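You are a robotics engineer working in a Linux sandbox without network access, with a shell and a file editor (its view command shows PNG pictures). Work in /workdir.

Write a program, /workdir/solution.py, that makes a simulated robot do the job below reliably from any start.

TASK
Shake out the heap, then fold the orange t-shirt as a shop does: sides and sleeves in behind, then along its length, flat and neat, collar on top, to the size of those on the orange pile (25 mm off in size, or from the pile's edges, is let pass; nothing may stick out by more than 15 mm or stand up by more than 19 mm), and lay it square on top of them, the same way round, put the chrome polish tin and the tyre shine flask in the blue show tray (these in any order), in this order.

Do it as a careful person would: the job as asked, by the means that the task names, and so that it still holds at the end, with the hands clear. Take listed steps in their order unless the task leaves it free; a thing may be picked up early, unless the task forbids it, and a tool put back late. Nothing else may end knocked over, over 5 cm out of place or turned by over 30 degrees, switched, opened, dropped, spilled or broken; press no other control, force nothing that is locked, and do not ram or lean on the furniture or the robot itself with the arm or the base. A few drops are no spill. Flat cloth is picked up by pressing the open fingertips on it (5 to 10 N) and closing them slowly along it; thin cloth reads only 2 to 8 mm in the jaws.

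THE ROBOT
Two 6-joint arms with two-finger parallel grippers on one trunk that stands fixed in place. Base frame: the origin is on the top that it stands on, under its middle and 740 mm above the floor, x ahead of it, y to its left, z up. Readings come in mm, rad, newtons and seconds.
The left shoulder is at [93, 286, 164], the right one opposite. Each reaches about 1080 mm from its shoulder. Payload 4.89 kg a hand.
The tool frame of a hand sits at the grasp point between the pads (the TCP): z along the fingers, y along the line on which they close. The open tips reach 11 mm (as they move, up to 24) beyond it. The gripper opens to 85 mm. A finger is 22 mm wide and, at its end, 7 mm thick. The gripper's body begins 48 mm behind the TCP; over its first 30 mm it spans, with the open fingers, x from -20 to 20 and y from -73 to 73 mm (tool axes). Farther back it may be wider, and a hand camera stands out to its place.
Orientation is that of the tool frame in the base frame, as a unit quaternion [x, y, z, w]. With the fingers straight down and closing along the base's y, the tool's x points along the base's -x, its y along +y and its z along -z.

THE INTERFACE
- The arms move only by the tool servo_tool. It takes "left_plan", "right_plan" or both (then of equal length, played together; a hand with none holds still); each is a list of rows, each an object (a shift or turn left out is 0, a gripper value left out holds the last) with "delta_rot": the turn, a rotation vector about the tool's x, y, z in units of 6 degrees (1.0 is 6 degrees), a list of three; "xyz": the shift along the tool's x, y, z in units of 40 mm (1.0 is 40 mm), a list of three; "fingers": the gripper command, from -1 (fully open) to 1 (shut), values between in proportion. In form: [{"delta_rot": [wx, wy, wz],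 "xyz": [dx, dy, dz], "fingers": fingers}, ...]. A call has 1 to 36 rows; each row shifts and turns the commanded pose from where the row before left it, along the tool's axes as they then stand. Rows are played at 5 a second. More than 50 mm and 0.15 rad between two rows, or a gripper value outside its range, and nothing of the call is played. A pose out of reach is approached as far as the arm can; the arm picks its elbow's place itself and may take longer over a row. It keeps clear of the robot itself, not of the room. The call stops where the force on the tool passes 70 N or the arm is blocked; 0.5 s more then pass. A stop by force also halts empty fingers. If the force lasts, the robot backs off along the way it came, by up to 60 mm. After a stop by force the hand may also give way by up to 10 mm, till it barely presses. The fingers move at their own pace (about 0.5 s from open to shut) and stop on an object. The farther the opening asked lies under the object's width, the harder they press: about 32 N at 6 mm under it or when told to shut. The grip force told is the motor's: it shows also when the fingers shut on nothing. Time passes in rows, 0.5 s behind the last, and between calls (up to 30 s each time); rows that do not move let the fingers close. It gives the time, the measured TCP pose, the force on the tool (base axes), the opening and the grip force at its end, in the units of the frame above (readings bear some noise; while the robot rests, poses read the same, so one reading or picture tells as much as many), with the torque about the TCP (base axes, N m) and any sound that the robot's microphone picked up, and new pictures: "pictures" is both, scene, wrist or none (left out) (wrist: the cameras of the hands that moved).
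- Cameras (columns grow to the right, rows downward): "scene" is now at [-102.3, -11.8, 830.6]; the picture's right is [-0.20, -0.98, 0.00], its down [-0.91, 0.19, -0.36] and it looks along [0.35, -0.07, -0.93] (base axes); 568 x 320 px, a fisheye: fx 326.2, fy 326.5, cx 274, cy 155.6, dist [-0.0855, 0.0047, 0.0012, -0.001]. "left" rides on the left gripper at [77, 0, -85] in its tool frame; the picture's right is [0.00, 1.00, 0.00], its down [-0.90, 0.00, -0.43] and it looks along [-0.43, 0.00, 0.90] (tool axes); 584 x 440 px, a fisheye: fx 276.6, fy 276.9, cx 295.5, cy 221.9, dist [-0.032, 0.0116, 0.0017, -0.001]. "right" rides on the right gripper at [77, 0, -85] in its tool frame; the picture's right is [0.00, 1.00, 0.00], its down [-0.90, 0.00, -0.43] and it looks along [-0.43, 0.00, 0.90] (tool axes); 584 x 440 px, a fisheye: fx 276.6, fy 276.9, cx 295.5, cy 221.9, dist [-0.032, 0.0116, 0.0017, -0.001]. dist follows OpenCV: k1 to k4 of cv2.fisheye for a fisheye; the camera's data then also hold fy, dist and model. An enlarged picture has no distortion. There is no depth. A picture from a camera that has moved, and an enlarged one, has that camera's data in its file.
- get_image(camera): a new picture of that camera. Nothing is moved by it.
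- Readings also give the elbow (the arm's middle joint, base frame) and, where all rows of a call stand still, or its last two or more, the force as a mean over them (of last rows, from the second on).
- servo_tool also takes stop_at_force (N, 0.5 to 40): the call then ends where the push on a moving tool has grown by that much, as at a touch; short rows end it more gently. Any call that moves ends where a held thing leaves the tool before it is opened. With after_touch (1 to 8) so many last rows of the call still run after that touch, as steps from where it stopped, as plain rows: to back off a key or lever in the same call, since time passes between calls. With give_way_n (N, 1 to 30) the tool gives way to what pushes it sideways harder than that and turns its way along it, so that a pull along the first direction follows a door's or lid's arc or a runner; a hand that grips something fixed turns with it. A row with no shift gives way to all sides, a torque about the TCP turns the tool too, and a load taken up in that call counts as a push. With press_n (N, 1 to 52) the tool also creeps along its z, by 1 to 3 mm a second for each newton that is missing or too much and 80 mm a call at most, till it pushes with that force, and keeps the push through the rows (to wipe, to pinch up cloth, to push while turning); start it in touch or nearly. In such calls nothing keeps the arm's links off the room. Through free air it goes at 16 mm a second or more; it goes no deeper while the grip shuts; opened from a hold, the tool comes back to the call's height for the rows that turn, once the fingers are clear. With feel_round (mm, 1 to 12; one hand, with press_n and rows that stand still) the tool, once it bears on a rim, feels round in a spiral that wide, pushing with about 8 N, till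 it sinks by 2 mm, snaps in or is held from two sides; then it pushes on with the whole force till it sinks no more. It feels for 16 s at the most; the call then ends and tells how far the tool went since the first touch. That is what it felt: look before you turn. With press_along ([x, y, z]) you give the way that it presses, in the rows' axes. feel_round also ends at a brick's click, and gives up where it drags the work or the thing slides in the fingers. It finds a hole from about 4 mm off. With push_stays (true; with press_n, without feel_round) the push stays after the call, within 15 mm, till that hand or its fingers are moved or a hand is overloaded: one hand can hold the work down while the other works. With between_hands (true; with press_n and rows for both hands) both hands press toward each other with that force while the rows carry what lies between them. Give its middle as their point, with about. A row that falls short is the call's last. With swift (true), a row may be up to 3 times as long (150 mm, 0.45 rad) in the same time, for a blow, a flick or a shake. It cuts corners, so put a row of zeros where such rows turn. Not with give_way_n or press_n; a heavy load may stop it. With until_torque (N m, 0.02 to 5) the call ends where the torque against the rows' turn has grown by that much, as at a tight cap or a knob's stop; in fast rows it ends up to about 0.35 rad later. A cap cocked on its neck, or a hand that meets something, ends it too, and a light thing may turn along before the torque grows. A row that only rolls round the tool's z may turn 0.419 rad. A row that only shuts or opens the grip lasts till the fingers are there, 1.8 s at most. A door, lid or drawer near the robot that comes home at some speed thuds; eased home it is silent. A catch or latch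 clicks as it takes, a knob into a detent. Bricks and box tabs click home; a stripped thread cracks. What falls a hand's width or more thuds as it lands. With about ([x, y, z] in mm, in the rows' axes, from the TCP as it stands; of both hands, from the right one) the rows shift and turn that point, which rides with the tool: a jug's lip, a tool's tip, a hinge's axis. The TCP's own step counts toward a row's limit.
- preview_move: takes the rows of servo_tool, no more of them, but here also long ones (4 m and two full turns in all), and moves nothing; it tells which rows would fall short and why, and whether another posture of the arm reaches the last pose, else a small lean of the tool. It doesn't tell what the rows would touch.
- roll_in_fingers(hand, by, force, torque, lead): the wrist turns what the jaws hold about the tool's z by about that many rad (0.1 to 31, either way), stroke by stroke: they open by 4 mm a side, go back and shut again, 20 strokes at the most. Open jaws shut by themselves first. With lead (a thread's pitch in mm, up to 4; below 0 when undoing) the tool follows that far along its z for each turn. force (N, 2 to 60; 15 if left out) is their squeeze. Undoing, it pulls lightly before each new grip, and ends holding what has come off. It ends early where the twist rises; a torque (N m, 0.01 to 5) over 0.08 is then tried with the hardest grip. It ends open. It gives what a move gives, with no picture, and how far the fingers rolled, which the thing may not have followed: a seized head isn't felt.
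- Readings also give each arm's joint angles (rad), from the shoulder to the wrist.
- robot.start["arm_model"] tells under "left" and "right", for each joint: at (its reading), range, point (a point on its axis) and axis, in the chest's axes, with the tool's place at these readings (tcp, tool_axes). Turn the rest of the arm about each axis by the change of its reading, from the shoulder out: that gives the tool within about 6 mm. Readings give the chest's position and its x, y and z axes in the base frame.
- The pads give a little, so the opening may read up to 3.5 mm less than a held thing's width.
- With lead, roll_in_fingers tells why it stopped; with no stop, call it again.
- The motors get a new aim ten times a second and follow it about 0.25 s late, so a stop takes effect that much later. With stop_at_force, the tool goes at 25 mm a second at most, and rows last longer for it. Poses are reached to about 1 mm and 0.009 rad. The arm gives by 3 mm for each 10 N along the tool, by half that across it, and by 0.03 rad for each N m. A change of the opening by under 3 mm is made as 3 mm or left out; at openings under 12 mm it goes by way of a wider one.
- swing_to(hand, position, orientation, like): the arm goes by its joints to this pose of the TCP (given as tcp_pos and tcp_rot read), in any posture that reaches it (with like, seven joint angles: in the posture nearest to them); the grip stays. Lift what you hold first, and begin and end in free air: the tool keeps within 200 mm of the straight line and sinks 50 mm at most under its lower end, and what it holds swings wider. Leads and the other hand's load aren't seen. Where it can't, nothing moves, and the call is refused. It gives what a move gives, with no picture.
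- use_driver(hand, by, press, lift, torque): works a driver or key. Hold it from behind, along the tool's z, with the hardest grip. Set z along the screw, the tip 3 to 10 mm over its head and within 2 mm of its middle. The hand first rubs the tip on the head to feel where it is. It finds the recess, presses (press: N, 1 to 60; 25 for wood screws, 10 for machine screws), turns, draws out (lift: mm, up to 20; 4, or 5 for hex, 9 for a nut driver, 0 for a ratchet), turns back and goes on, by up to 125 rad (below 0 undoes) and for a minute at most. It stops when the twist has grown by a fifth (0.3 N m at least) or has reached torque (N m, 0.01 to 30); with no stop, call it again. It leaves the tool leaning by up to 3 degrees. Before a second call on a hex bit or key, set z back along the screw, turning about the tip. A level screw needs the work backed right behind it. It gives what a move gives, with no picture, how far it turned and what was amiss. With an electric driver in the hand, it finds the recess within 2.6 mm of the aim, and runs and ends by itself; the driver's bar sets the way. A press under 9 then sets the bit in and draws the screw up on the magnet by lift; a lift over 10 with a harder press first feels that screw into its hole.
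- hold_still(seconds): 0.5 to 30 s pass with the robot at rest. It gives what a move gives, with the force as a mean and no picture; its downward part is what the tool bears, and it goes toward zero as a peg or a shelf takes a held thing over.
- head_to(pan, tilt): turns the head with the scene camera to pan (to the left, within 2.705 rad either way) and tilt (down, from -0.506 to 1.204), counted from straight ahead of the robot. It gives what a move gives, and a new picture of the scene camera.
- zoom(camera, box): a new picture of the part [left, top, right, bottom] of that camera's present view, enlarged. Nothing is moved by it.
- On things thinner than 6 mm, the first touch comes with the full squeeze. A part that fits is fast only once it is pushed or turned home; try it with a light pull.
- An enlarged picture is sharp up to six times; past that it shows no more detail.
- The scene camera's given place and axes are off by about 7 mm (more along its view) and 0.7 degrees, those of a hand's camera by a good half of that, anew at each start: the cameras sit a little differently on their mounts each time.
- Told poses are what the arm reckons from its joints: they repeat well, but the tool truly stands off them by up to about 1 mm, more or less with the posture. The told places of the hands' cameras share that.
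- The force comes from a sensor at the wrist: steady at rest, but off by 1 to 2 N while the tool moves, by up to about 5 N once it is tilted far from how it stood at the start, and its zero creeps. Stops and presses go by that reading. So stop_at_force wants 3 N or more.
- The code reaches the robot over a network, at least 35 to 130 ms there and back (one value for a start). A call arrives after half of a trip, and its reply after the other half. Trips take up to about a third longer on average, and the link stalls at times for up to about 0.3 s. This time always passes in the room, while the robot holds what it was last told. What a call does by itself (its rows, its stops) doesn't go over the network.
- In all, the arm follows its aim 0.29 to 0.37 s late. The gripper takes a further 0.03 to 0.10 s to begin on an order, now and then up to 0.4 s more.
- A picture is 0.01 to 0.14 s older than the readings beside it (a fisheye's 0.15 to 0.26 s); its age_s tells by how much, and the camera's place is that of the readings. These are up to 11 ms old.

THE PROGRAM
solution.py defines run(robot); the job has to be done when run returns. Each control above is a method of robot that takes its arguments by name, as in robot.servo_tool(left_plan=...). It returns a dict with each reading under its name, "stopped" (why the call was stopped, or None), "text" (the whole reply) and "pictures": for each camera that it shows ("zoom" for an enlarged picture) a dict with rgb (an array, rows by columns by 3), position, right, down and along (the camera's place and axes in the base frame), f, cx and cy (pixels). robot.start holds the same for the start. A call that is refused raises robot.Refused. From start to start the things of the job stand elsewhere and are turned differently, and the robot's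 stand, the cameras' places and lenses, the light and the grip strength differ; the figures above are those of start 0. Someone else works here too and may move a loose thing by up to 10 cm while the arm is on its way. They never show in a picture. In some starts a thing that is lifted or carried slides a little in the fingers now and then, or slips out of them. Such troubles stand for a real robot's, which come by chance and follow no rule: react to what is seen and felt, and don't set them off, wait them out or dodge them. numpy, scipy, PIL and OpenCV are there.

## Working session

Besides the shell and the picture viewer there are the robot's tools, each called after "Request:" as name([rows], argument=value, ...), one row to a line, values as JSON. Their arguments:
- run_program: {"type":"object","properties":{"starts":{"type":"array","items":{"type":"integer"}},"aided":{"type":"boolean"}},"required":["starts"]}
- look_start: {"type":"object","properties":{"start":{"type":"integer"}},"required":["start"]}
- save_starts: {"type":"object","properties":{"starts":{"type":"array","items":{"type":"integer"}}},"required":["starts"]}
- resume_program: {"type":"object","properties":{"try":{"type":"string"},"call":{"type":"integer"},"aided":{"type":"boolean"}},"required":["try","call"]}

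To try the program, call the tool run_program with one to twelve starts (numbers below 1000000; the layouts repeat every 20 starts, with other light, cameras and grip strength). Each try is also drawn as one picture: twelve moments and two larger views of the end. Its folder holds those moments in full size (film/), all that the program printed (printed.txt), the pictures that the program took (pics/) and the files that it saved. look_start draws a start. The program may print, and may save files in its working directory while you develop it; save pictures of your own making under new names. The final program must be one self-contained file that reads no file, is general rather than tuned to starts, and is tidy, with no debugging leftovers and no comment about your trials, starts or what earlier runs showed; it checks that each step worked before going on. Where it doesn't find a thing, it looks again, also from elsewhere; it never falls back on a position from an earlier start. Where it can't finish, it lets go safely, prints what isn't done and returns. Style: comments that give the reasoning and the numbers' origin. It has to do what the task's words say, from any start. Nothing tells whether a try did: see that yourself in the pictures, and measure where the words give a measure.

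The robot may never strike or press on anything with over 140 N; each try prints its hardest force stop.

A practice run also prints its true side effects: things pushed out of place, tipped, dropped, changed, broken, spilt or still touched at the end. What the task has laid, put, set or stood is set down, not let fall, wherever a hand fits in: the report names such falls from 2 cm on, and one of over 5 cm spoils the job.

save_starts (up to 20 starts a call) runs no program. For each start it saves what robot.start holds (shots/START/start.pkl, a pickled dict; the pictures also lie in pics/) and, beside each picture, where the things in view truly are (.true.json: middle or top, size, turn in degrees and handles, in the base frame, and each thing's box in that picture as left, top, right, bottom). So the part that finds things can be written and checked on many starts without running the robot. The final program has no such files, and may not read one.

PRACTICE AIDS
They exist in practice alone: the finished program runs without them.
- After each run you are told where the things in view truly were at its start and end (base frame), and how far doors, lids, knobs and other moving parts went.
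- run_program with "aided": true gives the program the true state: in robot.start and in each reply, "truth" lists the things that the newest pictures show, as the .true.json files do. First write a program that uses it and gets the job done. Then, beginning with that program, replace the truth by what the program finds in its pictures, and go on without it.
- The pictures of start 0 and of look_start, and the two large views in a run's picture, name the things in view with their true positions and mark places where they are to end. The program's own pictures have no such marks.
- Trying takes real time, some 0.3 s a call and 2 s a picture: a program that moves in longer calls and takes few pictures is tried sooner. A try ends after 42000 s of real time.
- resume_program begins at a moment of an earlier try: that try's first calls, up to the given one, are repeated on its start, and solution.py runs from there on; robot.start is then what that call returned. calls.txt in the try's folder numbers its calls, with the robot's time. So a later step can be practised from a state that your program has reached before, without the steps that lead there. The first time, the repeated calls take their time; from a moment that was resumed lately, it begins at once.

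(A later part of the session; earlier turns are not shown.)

```bash
cd /workdir && cat w/hx.py w/r1.py w/r2.py w/v16.py w/mk.py
```

```text
# ======================================================================== trial harness
import time, pickle, traceback
_LOG = open('log.txt', 'w'); _print = print
def print(*a, **k):
    _LOG.write(' '.join(str(x) for x in a) + '\n'); _LOG.flush()
np.set_printoptions(precision=1, suppress=True)
STARTPOS = [[523, 396], [624, 342], [548, 304], [461, 524], [495, 264], [552, 251], [520, 293], [537, 335], [575, 407], [482, 287], [529, 187], [610, 331], [543, 307], [570, 378], [497, 261], [501, 252], [502, 250], [540, 152], [526, 390], [571, 359]]
def B3(p): return TO_BENCH.apply(p)
def I(p): return np.round(p).astype(int).tolist()
class Logged:
    def __init__(s, robot):
        s.r = robot; s.start = robot.start; s.Refused = robot.Refused; s.n = 0; s.T = {}; s.log = []; s.t0 = time.time(); s.lastT = None
        for th in reversed(robot.start.get('truth') or []): s.T[th['name']] = th
    def __getattr__(s, name):
        def call(**k):
            t = time.time(); o = getattr(s.r, name)(**k); s.n += 1
            for th in reversed(o.get('truth') or []): s.T[th['name']] = th
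            line = '%3d %-10s %2d wall %5.1f' % (s.n, name, len(k.get('left_plan') or k.get('right_plan') or []), time.time() - t)
            if 'left_tcp_pos' in o:
                line += ' t=%.1f' % o['time_s']
                for h in (L, R):
                    if name == 'servo_tool' and h + '_plan' in k:
                        r = TO_BENCH * Rotation.from_quat(o[h + '_tcp_rot']); g = min(o[h + '_grip_width'], 85)
                        p = Pose.of(B3(o[h + '_tcp_pos']) + tip_reach(g) * r.apply(UP), r)
                        line += ' | %s %s y%d l%d w%.1f g%d F%s' % (h[0].upper(), p.tips, p.yaw / DEG, norm(p.lean) / DEG, g, o[h + '_gripper_force'], B3(o[h + '_contact_force']))
            print(line, (o.get('stopped') or '')[:160])
            for l in o.get('text', '').split('\n'):
                if any(w in l for w in ('reach', 'sound', 'short', 'heard')): print('      !', l[:260])
            th = s.T.get('orange t-shirt')
            if th and th != s.lastT:
                s.lastT = th; print('      T', I(B3(th['own_corners'])), I(B3(th['neck'])), th['lies_open'], th['top_z'])
            s.log.append((s.n, name, '', {a: b for a, b in o.items() if a != 'pictures'}))
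            pickle.dump(s.log, open('log.pkl', 'wb'))
            return o
        return call
def show(v):
    if isinstance(v, Pose): return 'P'
    if isinstance(v, Box): return 'Box(%s %.1fdeg %dx%d)' % (v.middle, angle_of(v.axis) / DEG - 90, v.width, v.length)
    if isinstance(v, Blob): return 'Blob(%s area %d fill %.2f)' % (show(v.box), v.area, v.fill)
    if isinstance(v, (tuple, list)): return '(' + ', '.join(map(show, v)) + ')'
    if isinstance(v, dict): return show(list(v.values()))
    return getattr(v, '__name__', None) or str(v)
def traced(f):
    def g(self, *a, **k):
        print('==', f.__name__, show(a), 'min %.1f' % ((time.time() - self.robot.t0) / 60)); r = f(self, *a, **k)
        if r is not None: print('  ->', f.__name__, show(r))
        return r
    return g
for _n in 'survey find_pile find_shirt put_down shake_out lay_diagonal far_fold_site lay_face_down fold_side slide_shirt fold_hem turn_packet slide_pile stack return_pile locate put_in_tray'.split():
    if hasattr(Job, _n): setattr(Job, _n, traced(getattr(Job, _n)))
def save_view(blob, name, pts=()):
    m = blob.map; im = np.ascontiguousarray(np.clip(m.rgb * 140, 0, 255).astype(np.uint8)[:, :, ::-1])
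    cv2.polylines(im, [m.cells(blob.outline)], True, (0, 255, 0), 1)
    for p in pts: cv2.circle(im, tuple(int(x) for x in m.cells(p)), 3, (255, 0, 0), -1)
    cv2.imwrite('v_%s.png' % name, im.transpose(1, 0, 2)[::-1, ::-1])
def truth_box(t): return Box(B3(t['centre'])[:2], left_of(heading(wrap((t['yaw'] - 45) * DEG, np.pi))), *t['size'][:2])
def which(robot): return int(np.argmin(norm(np.array(STARTPOS) - robot.start['left_tcp_pos'][:2])))
def report(job):
    print('shift', job.shift, 'edges', job.right_edge, job.left_edge, 'things_end %.0f lane %.0f flask_end %.0f' % (job.things_end, job.lane, job.flask_end), show(job.home))
    for n, t in job.robot.T.items():
        if t.get('size') and 'centre' in t: print('   truth', n, show(truth_box(t)), 'max u %.0f' % truth_box(t).corners()[:, 0].max())
def attempt(job, f, *a):
    try: return f(*a)
    except (Trouble, job.robot.Refused) as e:
        print('!!! TROUBLE', f.__name__, e); job.notes.append(str(e)[:60])
class Shape:
    edge, inward = Blob.edge, Blob.inward
    def __init__(s, c):
        c = np.array(c); s.outline = s.points = np.vstack([np.linspace(c[i], c[(i + 1) % len(c)], 400) for i in range(len(c))])
def rehearse(job, early=True):
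    arms = job.arms; edge = job.right_edge; lane = job.lane
    real_gap = arms.gap; arms.gap = lambda h: max(real_gap(h), 3)
    job.withdraw(OVERVIEW)
    if early:
        attempt(job, job.shake_out, job.heap)
        if arms.asked[R] > 20:
            attempt(job, job.take, {R: pinch(R, vec(lane - 45, edge + 80), 77 * DEG, 60)}); attempt(job, job.lay_diagonal, 735)
        job.withdraw(OVERVIEW)
    attempt(job, job.lay_face_down, vec(lane + 50, min(edge + 560, 75)), vec(lane - 110, edge + 50), heading(64 * DEG)); job.withdraw(OVERVIEW)
    hem, a = job.far_fold_site(); c = right_of(a); o = hem - 143 * c
    P = [o + x * c + y * a for x, y in [(143, 0), (143, 632), (76, 667), (-76, 667), (-229, 586), (-352, 490), (-291, 372), (-229, 400), (-229, 0)]]
    attempt(job, job.fold_side, Shape(P), hem + 300 * a, a, P[5], P[8]); job.withdraw(OVERVIEW)
    strip = Box(hem - 138 * c + 333 * a, a, 276, 667)
    low = strip.corners()[:, 1].min()
    if low < edge + 32:
        attempt(job, job.fold_hem, Shape(strip.corners()), strip); job.withdraw(OVERVIEW)
        strip = Box(strip.middle + (edge + 40 - low) * a, a, 276, 667)
    attempt(job, job.fold_hem, Shape(strip.corners()), strip); job.withdraw(OVERVIEW)
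    packet = Box(strip.point(0, -333 + 200), a, 282, 376)
    attempt(job, job.turn_packet, packet); job.withdraw(OVERVIEW)
    attempt(job, job.turn_packet, Box(vec(job.things_end + 246, edge + 235), heading(5 * DEG), 282, 376)); job.withdraw(OVERVIEW)
    packet = Box(vec(job.things_end + 165, edge + 208), heading(-88 * DEG), 282, 360)
    attempt(job, job.stack, Shape(packet.corners()), packet)
    attempt(job, job.pat, [(-100, -140), (100, -140)]); attempt(job, job.return_pile)
    arms.gap = real_gap
def rehearsal(job):
        job.heap = sh = job.find_shirt(); save_view(sh, 'heap')
        tip = sh.outline[np.argmax(norm(sh.outline - sh.middle))]; inward = sh.inward(tip)
        job.take({L: pinch(L, tip + 18 * inward, wrap(angle_of(inward) + 65 * DEG, np.pi) - 65 * DEG, 70)}, 6)
        p = job.arms.pose(L)
        job.arms.move({L: [p.but(z=300), Pose((640, -50), 780, 0), Pose((680, job.left_edge + 250), 780, 0), Pose((680, job.left_edge + 330), 500, 0), Pose((680, job.left_edge + 330), 100, 0), Pose((680, job.left_edge + 330), 100, 0, gap=85)]}, 140)
        rehearse(job, False); report(job)
        attempt(job, job.put_in_tray, find_flask, FLASK_WIDTH, 55, 52, 1); attempt(job, job.put_in_tray, find_tin, TIN_WIDTH, 22, 38, -1)
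        job.withdraw(OVERVIEW)
CURRENT = ['']; SPLITS = {}; SNAP = [0]
def snap(robot, name):
    z = robot.zoom(camera='scene', box=[124, 0, 444, 320])['pictures']['zoom']; SNAP[0] += 1
    cv2.imwrite('s_%02d_%s.png' % (SNAP[0], name), z['rgb'][:, :, ::-1])
_move = Arms.move; _depth = [0]
def _split_move(self, ways, step=48, **o):
    count = max(map(len, ways.values())); steps = list(np.broadcast_to(step, count))
    cuts = SPLITS.get(CURRENT[0], []) if count >= 8 and not _depth[0] and len(ways) == 2 and self.asked[L] < 20 else []
    _depth[0] += 1
    try:
        for a, b in zip([0] + cuts, cuts + [count]):
            _move(self, {h: w[min(a, len(w) - 1):b] for h, w in ways.items()}, steps[a:b], **o)
            if b < count: snap(self.robot, '%s%d' % (CURRENT[0], b))
            if b < count and CURRENT[0] == 'stack' and b > 6:
                for h in ways: cv2.imwrite('g_%02d_%s.png' % (SNAP[0], h), self.robot.get_image(camera=h)['pictures'][h]['rgb'][:, :, ::-1])
    finally: _depth[0] -= 1
Arms.move = _split_move
def named(n):
    f = getattr(Job, n)
    def g(self, *a):
        CURRENT[0] = n
        try: return f(self, *a)
        finally: CURRENT[0] = ''
    g.__name__ = n; setattr(Job, n, g)
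for _n in 'shake_out lay_diagonal lay_face_down fold_side fold_hem turn_packet stack'.split(): named(_n)
def stereo(job, name, at, z, d):
    two = []
    for k in (-0.5, 0.5):
        job.withdraw(Pose(at + vec(17, 0) + k * vec(*d), z, 0)); P = job.picture(L); two.append(vars(P))
    pickle.dump(two, open('st_%02d_%s.pkl' % (SNAP[0], name), 'wb'))
_take = Job.take
def _take_seen(self, grips, force=7):
    _take(self, grips, force)
    if CURRENT[0] in ('stack', 'fold_hem'):
        for h in grips: cv2.imwrite('g_%02d_%s.png' % (SNAP[0], h), self.robot.get_image(camera=h)['pictures'][h]['rgb'][:, :, ::-1])
Job.take = _take_seen
def tell(job, name):
    T = job.robot.T; t = T.get('orange t-shirt')
    if not t: return
    p = truth_box(T['folded orange t-shirt']); f = lambda q: I([(B3(q)[:2] - p.middle) @ p.across, (B3(q)[:2] - p.middle) @ p.axis, q[2] - 39])
    print('@@', name, 'top', t['top_z'] - 39, 'centre', f(t['centre']), 'corners', sorted(map(f, t['corners']), key=lambda c: (c[1] > 0, c[0])), 'neck', f(t['neck']), 'own', [f(q) for q in t['own_corners']], 'pile err', I(job.pile.middle - p.middle), '%.1f' % (wrap(angle_of(job.pile.axis) - angle_of(p.axis)) / DEG))
def finish(job):
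    def look(name): SNAP[0] += 1; stereo(job, 'stack' + name, job.pile.middle, 440, (0, 130)); tell(job, name)
    look('A')
    for name, rounds in zip('BC', PATS):
        for k in rounds:
            job.pat(*{'c1': ([(-105, -112), (105, -112)],), 'c2': ([(-100, -70), (100, -70)],), 'm': ([(0, -100), (0, 10)],), 's': ([(-105, 55), (105, 55)],),
                      'i': ([(-62, -85), (62, -85)],), 'e': ([(-124, -90), (124, -90)],), 'hard': ([(-100, -95), (100, -95)], 60, -1)}[k]); tell(job, k)
        look(name)
def chain(job, minutes, last='', force=True):
    robot = job.robot
    for k in range(14):
        shirt = job.find_shirt(); save_view(shirt, '%02d_%s' % (k, last)); snap(robot, 'after_' + last)
        if time.time() - robot.t0 > minutes * 60: job.notes.append('TIME'); return
        try:
            action, *args = job.next_action(shirt); name = action.__name__; collar = shirt.collar()
            print('print', shirt.print_middle(), 'collar', collar, 'chosen', name)
            guess = heading((90 - 90 * min(job.notes.count('turn_packet'), 2)) * DEG) if last == 'turn_packet' else vec(0, 1)
            axis = collar[1] if collar else max(shirt.box.axis, -shirt.box.axis, shirt.box.across, -shirt.box.across, key=lambda d: d @ guess)
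            box = None
            if shirt.fill > 0.7: box, ragged = as_folded(shirt, axis); print('as_folded', show(box), ragged)
            if force and shirt.print_middle() is None:
                if last == 'lay_face_down' and name != 'fold_side' and shirt.area > 190000:
                    top = collar[0] if collar else shirt.extreme(vec(0, 1))
                    fold = np.array([shirt.edge(top - y * guess, vec(1, 0)) for y in np.linspace(70, 570, 9)]); a = unit(fold[:4].mean(0) - fold[5:].mean(0)); c = right_of(a)
                    action, args = job.fold_side, (shirt, fold.mean(0), a, shirt.extreme(-c + 0.1 * a), shirt.extreme(-c - 1.5 * a)); print('FORCED', fold)
                if last in ('fold_side', 'fold_hem') and name not in ('fold_hem', 'turn_packet') and box and box.length > 540 and box.width < 360:
                    action, args = job.fold_hem, (shirt, box); print('FORCED')
                if last in ('fold_hem', 'turn_packet') and name not in ('turn_packet', 'stack') and box and box.length < 460:
                    action, args = (job.stack, (shirt, box)) if box.axis[1] < -0.95 else (job.turn_packet, (box,)); print('FORCED')
            if action.__name__ in ('shake_out', 'lay_face_down') and time.time() - robot.t0 > LATE * 60: job.notes.append('LATE'); return
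            if action.__name__ != last and action.__name__ in ('stack',):
                if action.__name__ == 'fold_hem': stereo(job, last, shirt.middle - vec(0, 20), 560, (0, 150))
                else: stereo(job, last, shirt.middle, 420, (0, 130))
            last = action.__name__; job.notes.append(last); action(*args)
            if last == 'stack':
                finish(job); job.return_pile(); save_view(job.pile_seen, 'pile'); snap(robot, 'returned'); return True
        except Trouble as e:
            print('!!! TROUBLE', e); job.notes.append(str(e)[:50]); snap(robot, 'trouble'); job.put_down(); last = 'trouble'
def run(robot):
    job = Job(Logged(robot)); job.notes = []; n = min(KEYS, key=lambda k: norm(vec(*KEYS[k]) - robot.start['left_tcp_pos'])); globals().update(VARIANTS.get(n, {})); print('layout', n, VARIANTS.get(n))
    try:
        job.robot.head_to(pan=0.48, tilt=0.76); job.survey(); report(job)
        if n in REHEARSE: SPLITS.clear(); rehearsal(job)
        elif chain(job, MINUTES):
            job.put_in_tray(find_flask, FLASK_WIDTH, 55, 52, 1); job.put_in_tray(find_tin, TIN_WIDTH, 22, 38, -1); job.withdraw(OVERVIEW)
        report(job)
    except Exception: print(traceback.format_exc()); job.notes.append('CRASH')
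    _print(job.notes)
REHEARSE = []; MINUTES = 85; LATE = 45; PATS = [['c1', 'c2', 'm'], ['s', 'i', 'e', 'hard']]
VARIANTS = {33: dict(LANDING=0), 34: dict(LANDING=-30), 35: dict(PATS=[['hard', 'm', 's'], ['c1', 'c2', 'i', 'e']]), 39: dict(LANDING=-30, TIP_UP=16, PATS=[['c2', 'c1', 'e'], ['hard', 'm', 's', 'i']]),
            26: dict(LANDING=0, TIP_UP=16, HEM_PIN=95, PATS=[['e', 'i', 'm'], ['hard', 'c1', 'c2', 's']]), 37: dict(HEM_PIN=95, TIP_UP=0)}
# mk.py vN starts... : builds the trial solution
import sys,pickle
keys={int(n):[float(x) for x in pickle.load(open(f'/workdir/shots/{n}/start.pkl','rb'))['left_tcp_pos']] for n in sys.argv[2:]}
open('/workdir/solution.py','w').write(''.join(open(f'/workdir/w/{n}.py').read() for n in('p1','p2','p3','hx','r1','r2',sys.argv[1]))+f'KEYS = {keys}\n'); print(keys)
```

```bash
cd /workdir && grep -n -B8 -A3 'TROUBLE' runs/017_start35/log.txt | cut -c1-260; grep -n -B6 -A2 'TROUBLE' runs/017_start33/log.txt | cut -c1-260; cat w/big.py; cat w/st.py; cat w/mom.py
```

```text
194-108 hold_still  0 wall   1.0 t=218.3 
195-109 zoom        0 wall   0.7 
196-@@ A top 43.0 centre [-2, -34, 14] corners [[-151, -164, 7], [129, -182, 8], [-126, 122, 9], [123, 136, 12]] neck [36, 133, 2] own [[-27, 90, 9], [78, 69, 10], [-66, 5, 9], [36, -8, 27]] pile err [3, 2] 0.7
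197-110 servo_tool  5 wall   1.4 t=220.1 | L [ 709.8 -173.   190.7] y21 l0 w60.4 g0 F[-0.1  0.1  0. ] | R [  60.2 -480.4  390.1] y45 l0 w85.0 g0 F[-0.5 -0.1 -0.2] 
198-111 servo_tool  5 wall  37.1 t=222.4 | L [ 709.4 -173.3   47.1] y21 l0 w62.0 g7 F[-1.5  1.1 19.1] 
199-      T [[706, 26, 48], [812, 43, 49], [701, -67, 48], [800, -42, 65]] [749, 90, 41] 0.26 79.0
200-112 servo_tool  9 wall  25.0 t=223.8 | L [ 735.8 -159.4   97.9] y21 l0 w59.2 g0 F[0.6 0.7 0.3] stopped in row 4 (left hand): the held thing left the tool; the commanded pose is now the measured one
201-      T [[706, 26, 48], [812, 43, 49], [701, -67, 48], [800, -42, 66]] [749, 90, 41] 0.26 80.0
202:!!! TROUBLE a move was stopped: stopped in row 4 (left hand): the held thing left the tool; the commanded pose is now the measured one
203-113 zoom        0 wall   0.9 
204-== put_down () min 42.8
205-114 servo_tool  2 wall   1.6 t=225.8 | L [ 735.6 -159.5   98.5] y21 l0 w50.0 g0 F[-0.1  0.4  0.2] | R [  60.4 -480.4  389.7] y45 l0 w50.4 g0 F[-0.5  0.1 -0.8] 
251-@@ e top 33.0 centre [-3, -24, 11] corners [[-145, -165, 8], [138, -165, 9], [-129, 135, 1], [125, 162, 12]] neck [16, 149, 2] own [[-75, 114, 7], [23, 126, 11], [-66, 14, 8], [40, -17, 15]] pile err [-5, 2] -1.4
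252-139 servo_tool  4 wall   1.3 t=268.4 | L [ 693.2 -162.2  189.4] y26 l0 w60.5 g0 F[-0.2 -0.1  0.3] | R [  60.5 -479.7  390.1] y44 l0 w85.0 g0 F[-0.4 -0.1 -0.2] 
253-140 servo_tool  5 wall  30.2 t=271.0 | L [ 694.8 -162.7   46.7] y26 l0 w62.5 g8 F[-4.2  3.4 21.3] 
254-      T [[626, 29, 46], [706, 87, 50], [680, -54, 47], [788, -32, 54]] [689, 104, 41] 0.28 71.0
255-141 servo_tool 10 wall  19.4 t=272.4 | L [ 711.2 -153.9   98.7] y26 l0 w59.2 g0 F[-0.2 -0.4  0.5] stopped in row 4 (left hand): the held thing left the tool; the commanded pose is now the measured one
256-      T [[626, 29, 46], [707, 86, 50], [680, -54, 47], [788, -32, 54]] [689, 104, 41] 0.28 71.0
257:!!! TROUBLE a move was stopped: stopped in row 4 (left hand): the held thing left the tool; the commanded pose is now the measured one
258-142 zoom        0 wall   1.1 
259-== put_down () min 49.8
import sys,glob,pickle,os
sys.path.insert(0,'/workdir/w')
from geo import tile
from st import pix
import numpy as np, cv2
ims=[]
for f in sorted(glob.glob('/workdir/runs/'+sys.argv[1])):
    two=pickle.load(open(f,'rb')); P=two[int(os.environ.get('K',1))]; c=(two[0]['position'][:2]+two[1]['position'][:2])/2+[60,0]
    g=np.stack(np.meshgrid(np.arange(220,-220,-0.7),np.arange(250,-250,-0.7),indexing='ij'),-1)+c
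    im=cv2.remap(P['rgb'],pix(P,np.dstack([g,np.full(g.shape[:2],55 if 'stack' in f else 18)])),None,cv2.INTER_CUBIC)[:,:,::-1].copy()
    im=np.uint8(np.clip(im*1.25,0,255)); cv2.putText(im,f.split('/')[3][4:]+' '+os.path.basename(f)[:-4],(4,14),0,0.5,(0,255,0),1); ims.append(im)
cv2.imwrite('/workdir/w/t.png',tile(ims,int(os.environ.get('COLS',3))))
import sys,glob,pickle,os
sys.path.insert(0,'/workdir/w')
from geo import tile
import numpy as np, cv2
def pix(P,pts):
    d=(pts-P['position'])@P['axes'].T
    return (P['centre']+P['f']*d[...,:2]/np.maximum(d[...,2:],1)).astype(np.float32)
def height(two,half=(210,240),cell=2,zs=np.arange(-6,125,1.0),sig=4):
    c=(two[0]['position'][:2]+two[1]['position'][:2])/2
    # centre on orange
    def sample(P,g,z): return cv2.remap(P['rgb'],pix(P,np.dstack([g,np.full(g.shape[:2],z)])),None,cv2.INTER_LINEAR).astype(np.float32)
    c=c+np.array([60.,0])
    g=np.stack(np.meshgrid(np.arange(-half[0],half[0],cell)+c[0],np.arange(-half[1],half[1],cell)+c[1]),-1)
    cost=[];rg=[]
    for z in zs:
        a,b=[sample(P,g,z) for P in two]
        rg.append((a+b)/2)
        f=[]
        for x in (a,b):
            x=np.log(x+4); x=cv2.GaussianBlur(x,(0,0),0.7); x=x-cv2.GaussianBlur(x,(0,0),6); f.append(x)
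        num=cv2.GaussianBlur((f[0]*f[1]).sum(-1),(0,0),sig); den=np.sqrt(cv2.GaussianBlur((f[0]**2).sum(-1),(0,0),sig)*cv2.GaussianBlur((f[1]**2).sum(-1),(0,0),sig))+1e-5
        cost.append(1-num/den)
    cost=np.array(cost)
    # semi-global smoothing
    def sweep(C):
        out=np.zeros_like(C); prev=C[:,0].copy(); out[:,0]=prev
        for i in range(1,C.shape[1]):
            m=prev.min(0); up=np.vstack([prev[1:],prev[-1:]]); dn=np.vstack([prev[:1],prev[:-1]])
            up2=np.vstack([prev[2:],prev[-2:]]); dn2=np.vstack([prev[:2],prev[:-2]])
            prev=C[:,i]+np.minimum(np.minimum(prev,np.minimum(np.minimum(up,dn)+0.05,np.minimum(up2,dn2)+0.12)),m+1.5)-m; out[:,i]=prev
        return out
    S=sweep(cost)+sweep(cost[:,::-1])[:,::-1]; T=cost.transpose(0,2,1); S+=(sweep(T)+sweep(T[:,::-1])[:,::-1]).transpose(0,2,1)
    k=S.argmin(0); H=zs[k]; rgb=np.take_along_axis(np.array(rg),k[None,:,:,None],0)[0]
    return g,H,rgb
if __name__=='__main__':
    ims=[];hs=[]
    for f in sorted(glob.glob('/workdir/runs/'+sys.argv[1])):
        two=pickle.load(open(f,'rb')); strip='side' in f
        g,H,rgb=height(two,(210,370) if strip else (210,240))
        o=((rgb[...,1]/(rgb[...,0]+1))<0.62); o=cv2.morphologyEx(np.uint8(o),cv2.MORPH_OPEN,np.ones((5,5))); n,l,s,_=cv2.connectedComponentsWithStats(o); o=np.uint8(l==1+np.argmax(s[1:,4]))
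        cs,_=cv2.findContours(o,0,1); o=cv2.drawContours(o,cs,-1,1,-1); oe=cv2.erode(o,np.ones((7,7)))>0
        base=39 if 'stack' in f else 0
        print(f.split('/')[3],os.path.basename(f),'pct 10/50/75/90/98/max',np.percentile(H[oe]-base,[10,50,75,90,98,100]).round())
        col=cv2.applyColorMap(np.uint8(np.clip((H-base)/60,0,1)*255),cv2.COLORMAP_TURBO); col[o==0]//=4
        im=np.ascontiguousarray(np.uint8(np.clip(rgb*1.2,0,255))[:,:,::-1].transpose(1,0,2)[::-1,::-1]); col=np.ascontiguousarray(col.transpose(1,0,2)[::-1,::-1])
        both=cv2.resize(np.vstack([im,col]),None,fx=1.25,fy=1.25); cv2.putText(both,f.split('/')[3][4:]+' '+os.path.basename(f)[:-4],(4,14),0,0.45,(0,255,0),1)
        ims.append(both)
    cv2.imwrite('/workdir/w/t.png',tile(ims,int(os.environ.get('COLS',6))))
import pickle,glob,sys,re,numpy as np
from scipy.spatial.transform import Rotation as Rot
B=Rot.from_rotvec([0,0,-np.pi/4])
def tr(g): return np.sqrt(57**2-(g/2-5.5)**2)-32.7
for d in sorted(glob.glob('/workdir/runs/'+sys.argv[1])):
    t=open(d+'/log.txt').read(); log={n:o for n,_,_,o in pickle.load(open(d+'/log.pkl','rb'))}
    for name in sys.argv[2:]:
        part=t.split('== '+name)[-1]
        calls=[int(m.group(1)) for m in re.finditer(r'^\s*(\d+) servo_tool',part,re.M)]
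        k=next(i for i,n in enumerate(calls) if log[n]['left_grip_width']<20 and log[n]['right_grip_width']<20)
        free,touch,shut=[log[calls[k+j]] for j in(-2,-1,0)]; s=d.split('/')[-1]+' '+name
        for h in('left','right'):
            s+=' | '+h[0]
            for o in(touch,shut):
                F=np.array(o[h+'_contact_force'])-free[h+'_contact_force']; M=B.apply(np.array(o[h+'_moment'])-free[h+'_moment']); R=B*Rot.from_quat(o[h+'_tcp_rot']); g=min(o[h+'_grip_width'],85); F=B.apply(F)
                tips=R.apply([0,0,tr(g)]); M=M*1000-np.cross(tips,F); y=R.apply([0,1,0]); y*=np.sign(y[1]); z=(o[h+'_tcp_pos'][2]+tips[2])
                s+=' [g%4.1f F%4.1f Fv%4.1f at %4d zin %.1f zout %.1f]'%(g,F[2],F[1],M[0]/max(F[2],.5),z+y[2]*(g/2+0),z-y[2]*(g/2+7))
        print(s)
```

```bash
cd /workdir && python3 w/big.py '017_*/st_*turn*' && cp w/t.png w/t1.png; python3 w/big.py '017_*/st_*stackA*' && cp w/t.png w/t2.png; python3 w/big.py '017_*/st_*stackB*' && cp w/t.png w/t3.png; python3 w/mom.py '017_*' stack
```

```text
017_start26 stack | l [g85.0 F 3.3 Fv-0.4 at   51 zin 9.1 zout 0.2] [g12.1 F 8.1 Fv 0.2 at   16 zin 8.7 zout 0.0] | r [g79.2 F 3.9 Fv 0.3 at    0 zin 8.7 zout 0.0] [g 9.5 F11.3 Fv-0.5 at    6 zin 7.4 zout -0.2]
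017_start33 stack | l [g85.0 F 3.5 Fv 1.6 at  -40 zin 8.8 zout 0.3] [g 9.7 F10.4 Fv 0.9 at   -8 zin 8.0 zout 0.4] | r [g80.7 F 4.3 Fv 1.3 at  -18 zin 8.6 zout 0.0] [g 7.9 F10.4 Fv 0.8 at   13 zin 7.1 zout 0.2]
017_start34 stack | l [g85.0 F 4.1 Fv-0.1 at   55 zin 9.7 zout 0.1] [g 8.0 F11.3 Fv 0.2 at    9 zin 7.6 zout 0.8] | r [g81.6 F 3.7 Fv 0.1 at   -9 zin 9.3 zout 0.2] [g 6.8 F 8.2 Fv-0.0 at   28 zin 6.4 zout 0.1]
017_start35 stack | l [g85.0 F 4.3 Fv-0.8 at   37 zin 8.6 zout 2.9] [g 9.6 F 9.4 Fv 2.2 at    7 zin 9.9 zout 3.2] | r [g85.0 F 4.6 Fv 0.6 at  -20 zin 8.8 zout -0.1] [g 8.8 F10.4 Fv 0.6 at   20 zin 8.0 zout 0.8]
017_start37 stack | l [g85.0 F 4.0 Fv 0.9 at    7 zin 8.7 zout 0.6] [g10.8 F12.2 Fv 1.1 at   -9 zin 8.7 zout 0.5] | r [g83.1 F 4.7 Fv 0.6 at   12 zin 9.3 zout 0.2] [g10.8 F10.3 Fv 1.2 at    9 zin 8.0 zout -0.1]
017_start39 stack | l [g85.0 F 4.9 Fv-0.2 at   41 zin 8.9 zout -0.2] [g 9.6 F12.0 Fv-2.0 at    0 zin 8.2 zout 0.8] | r [g76.8 F 3.9 Fv-0.4 at   19 zin 8.5 zout 0.1] [g 7.2 F 8.7 Fv-1.6 at    8 zin 6.3 zout -0.2]
```

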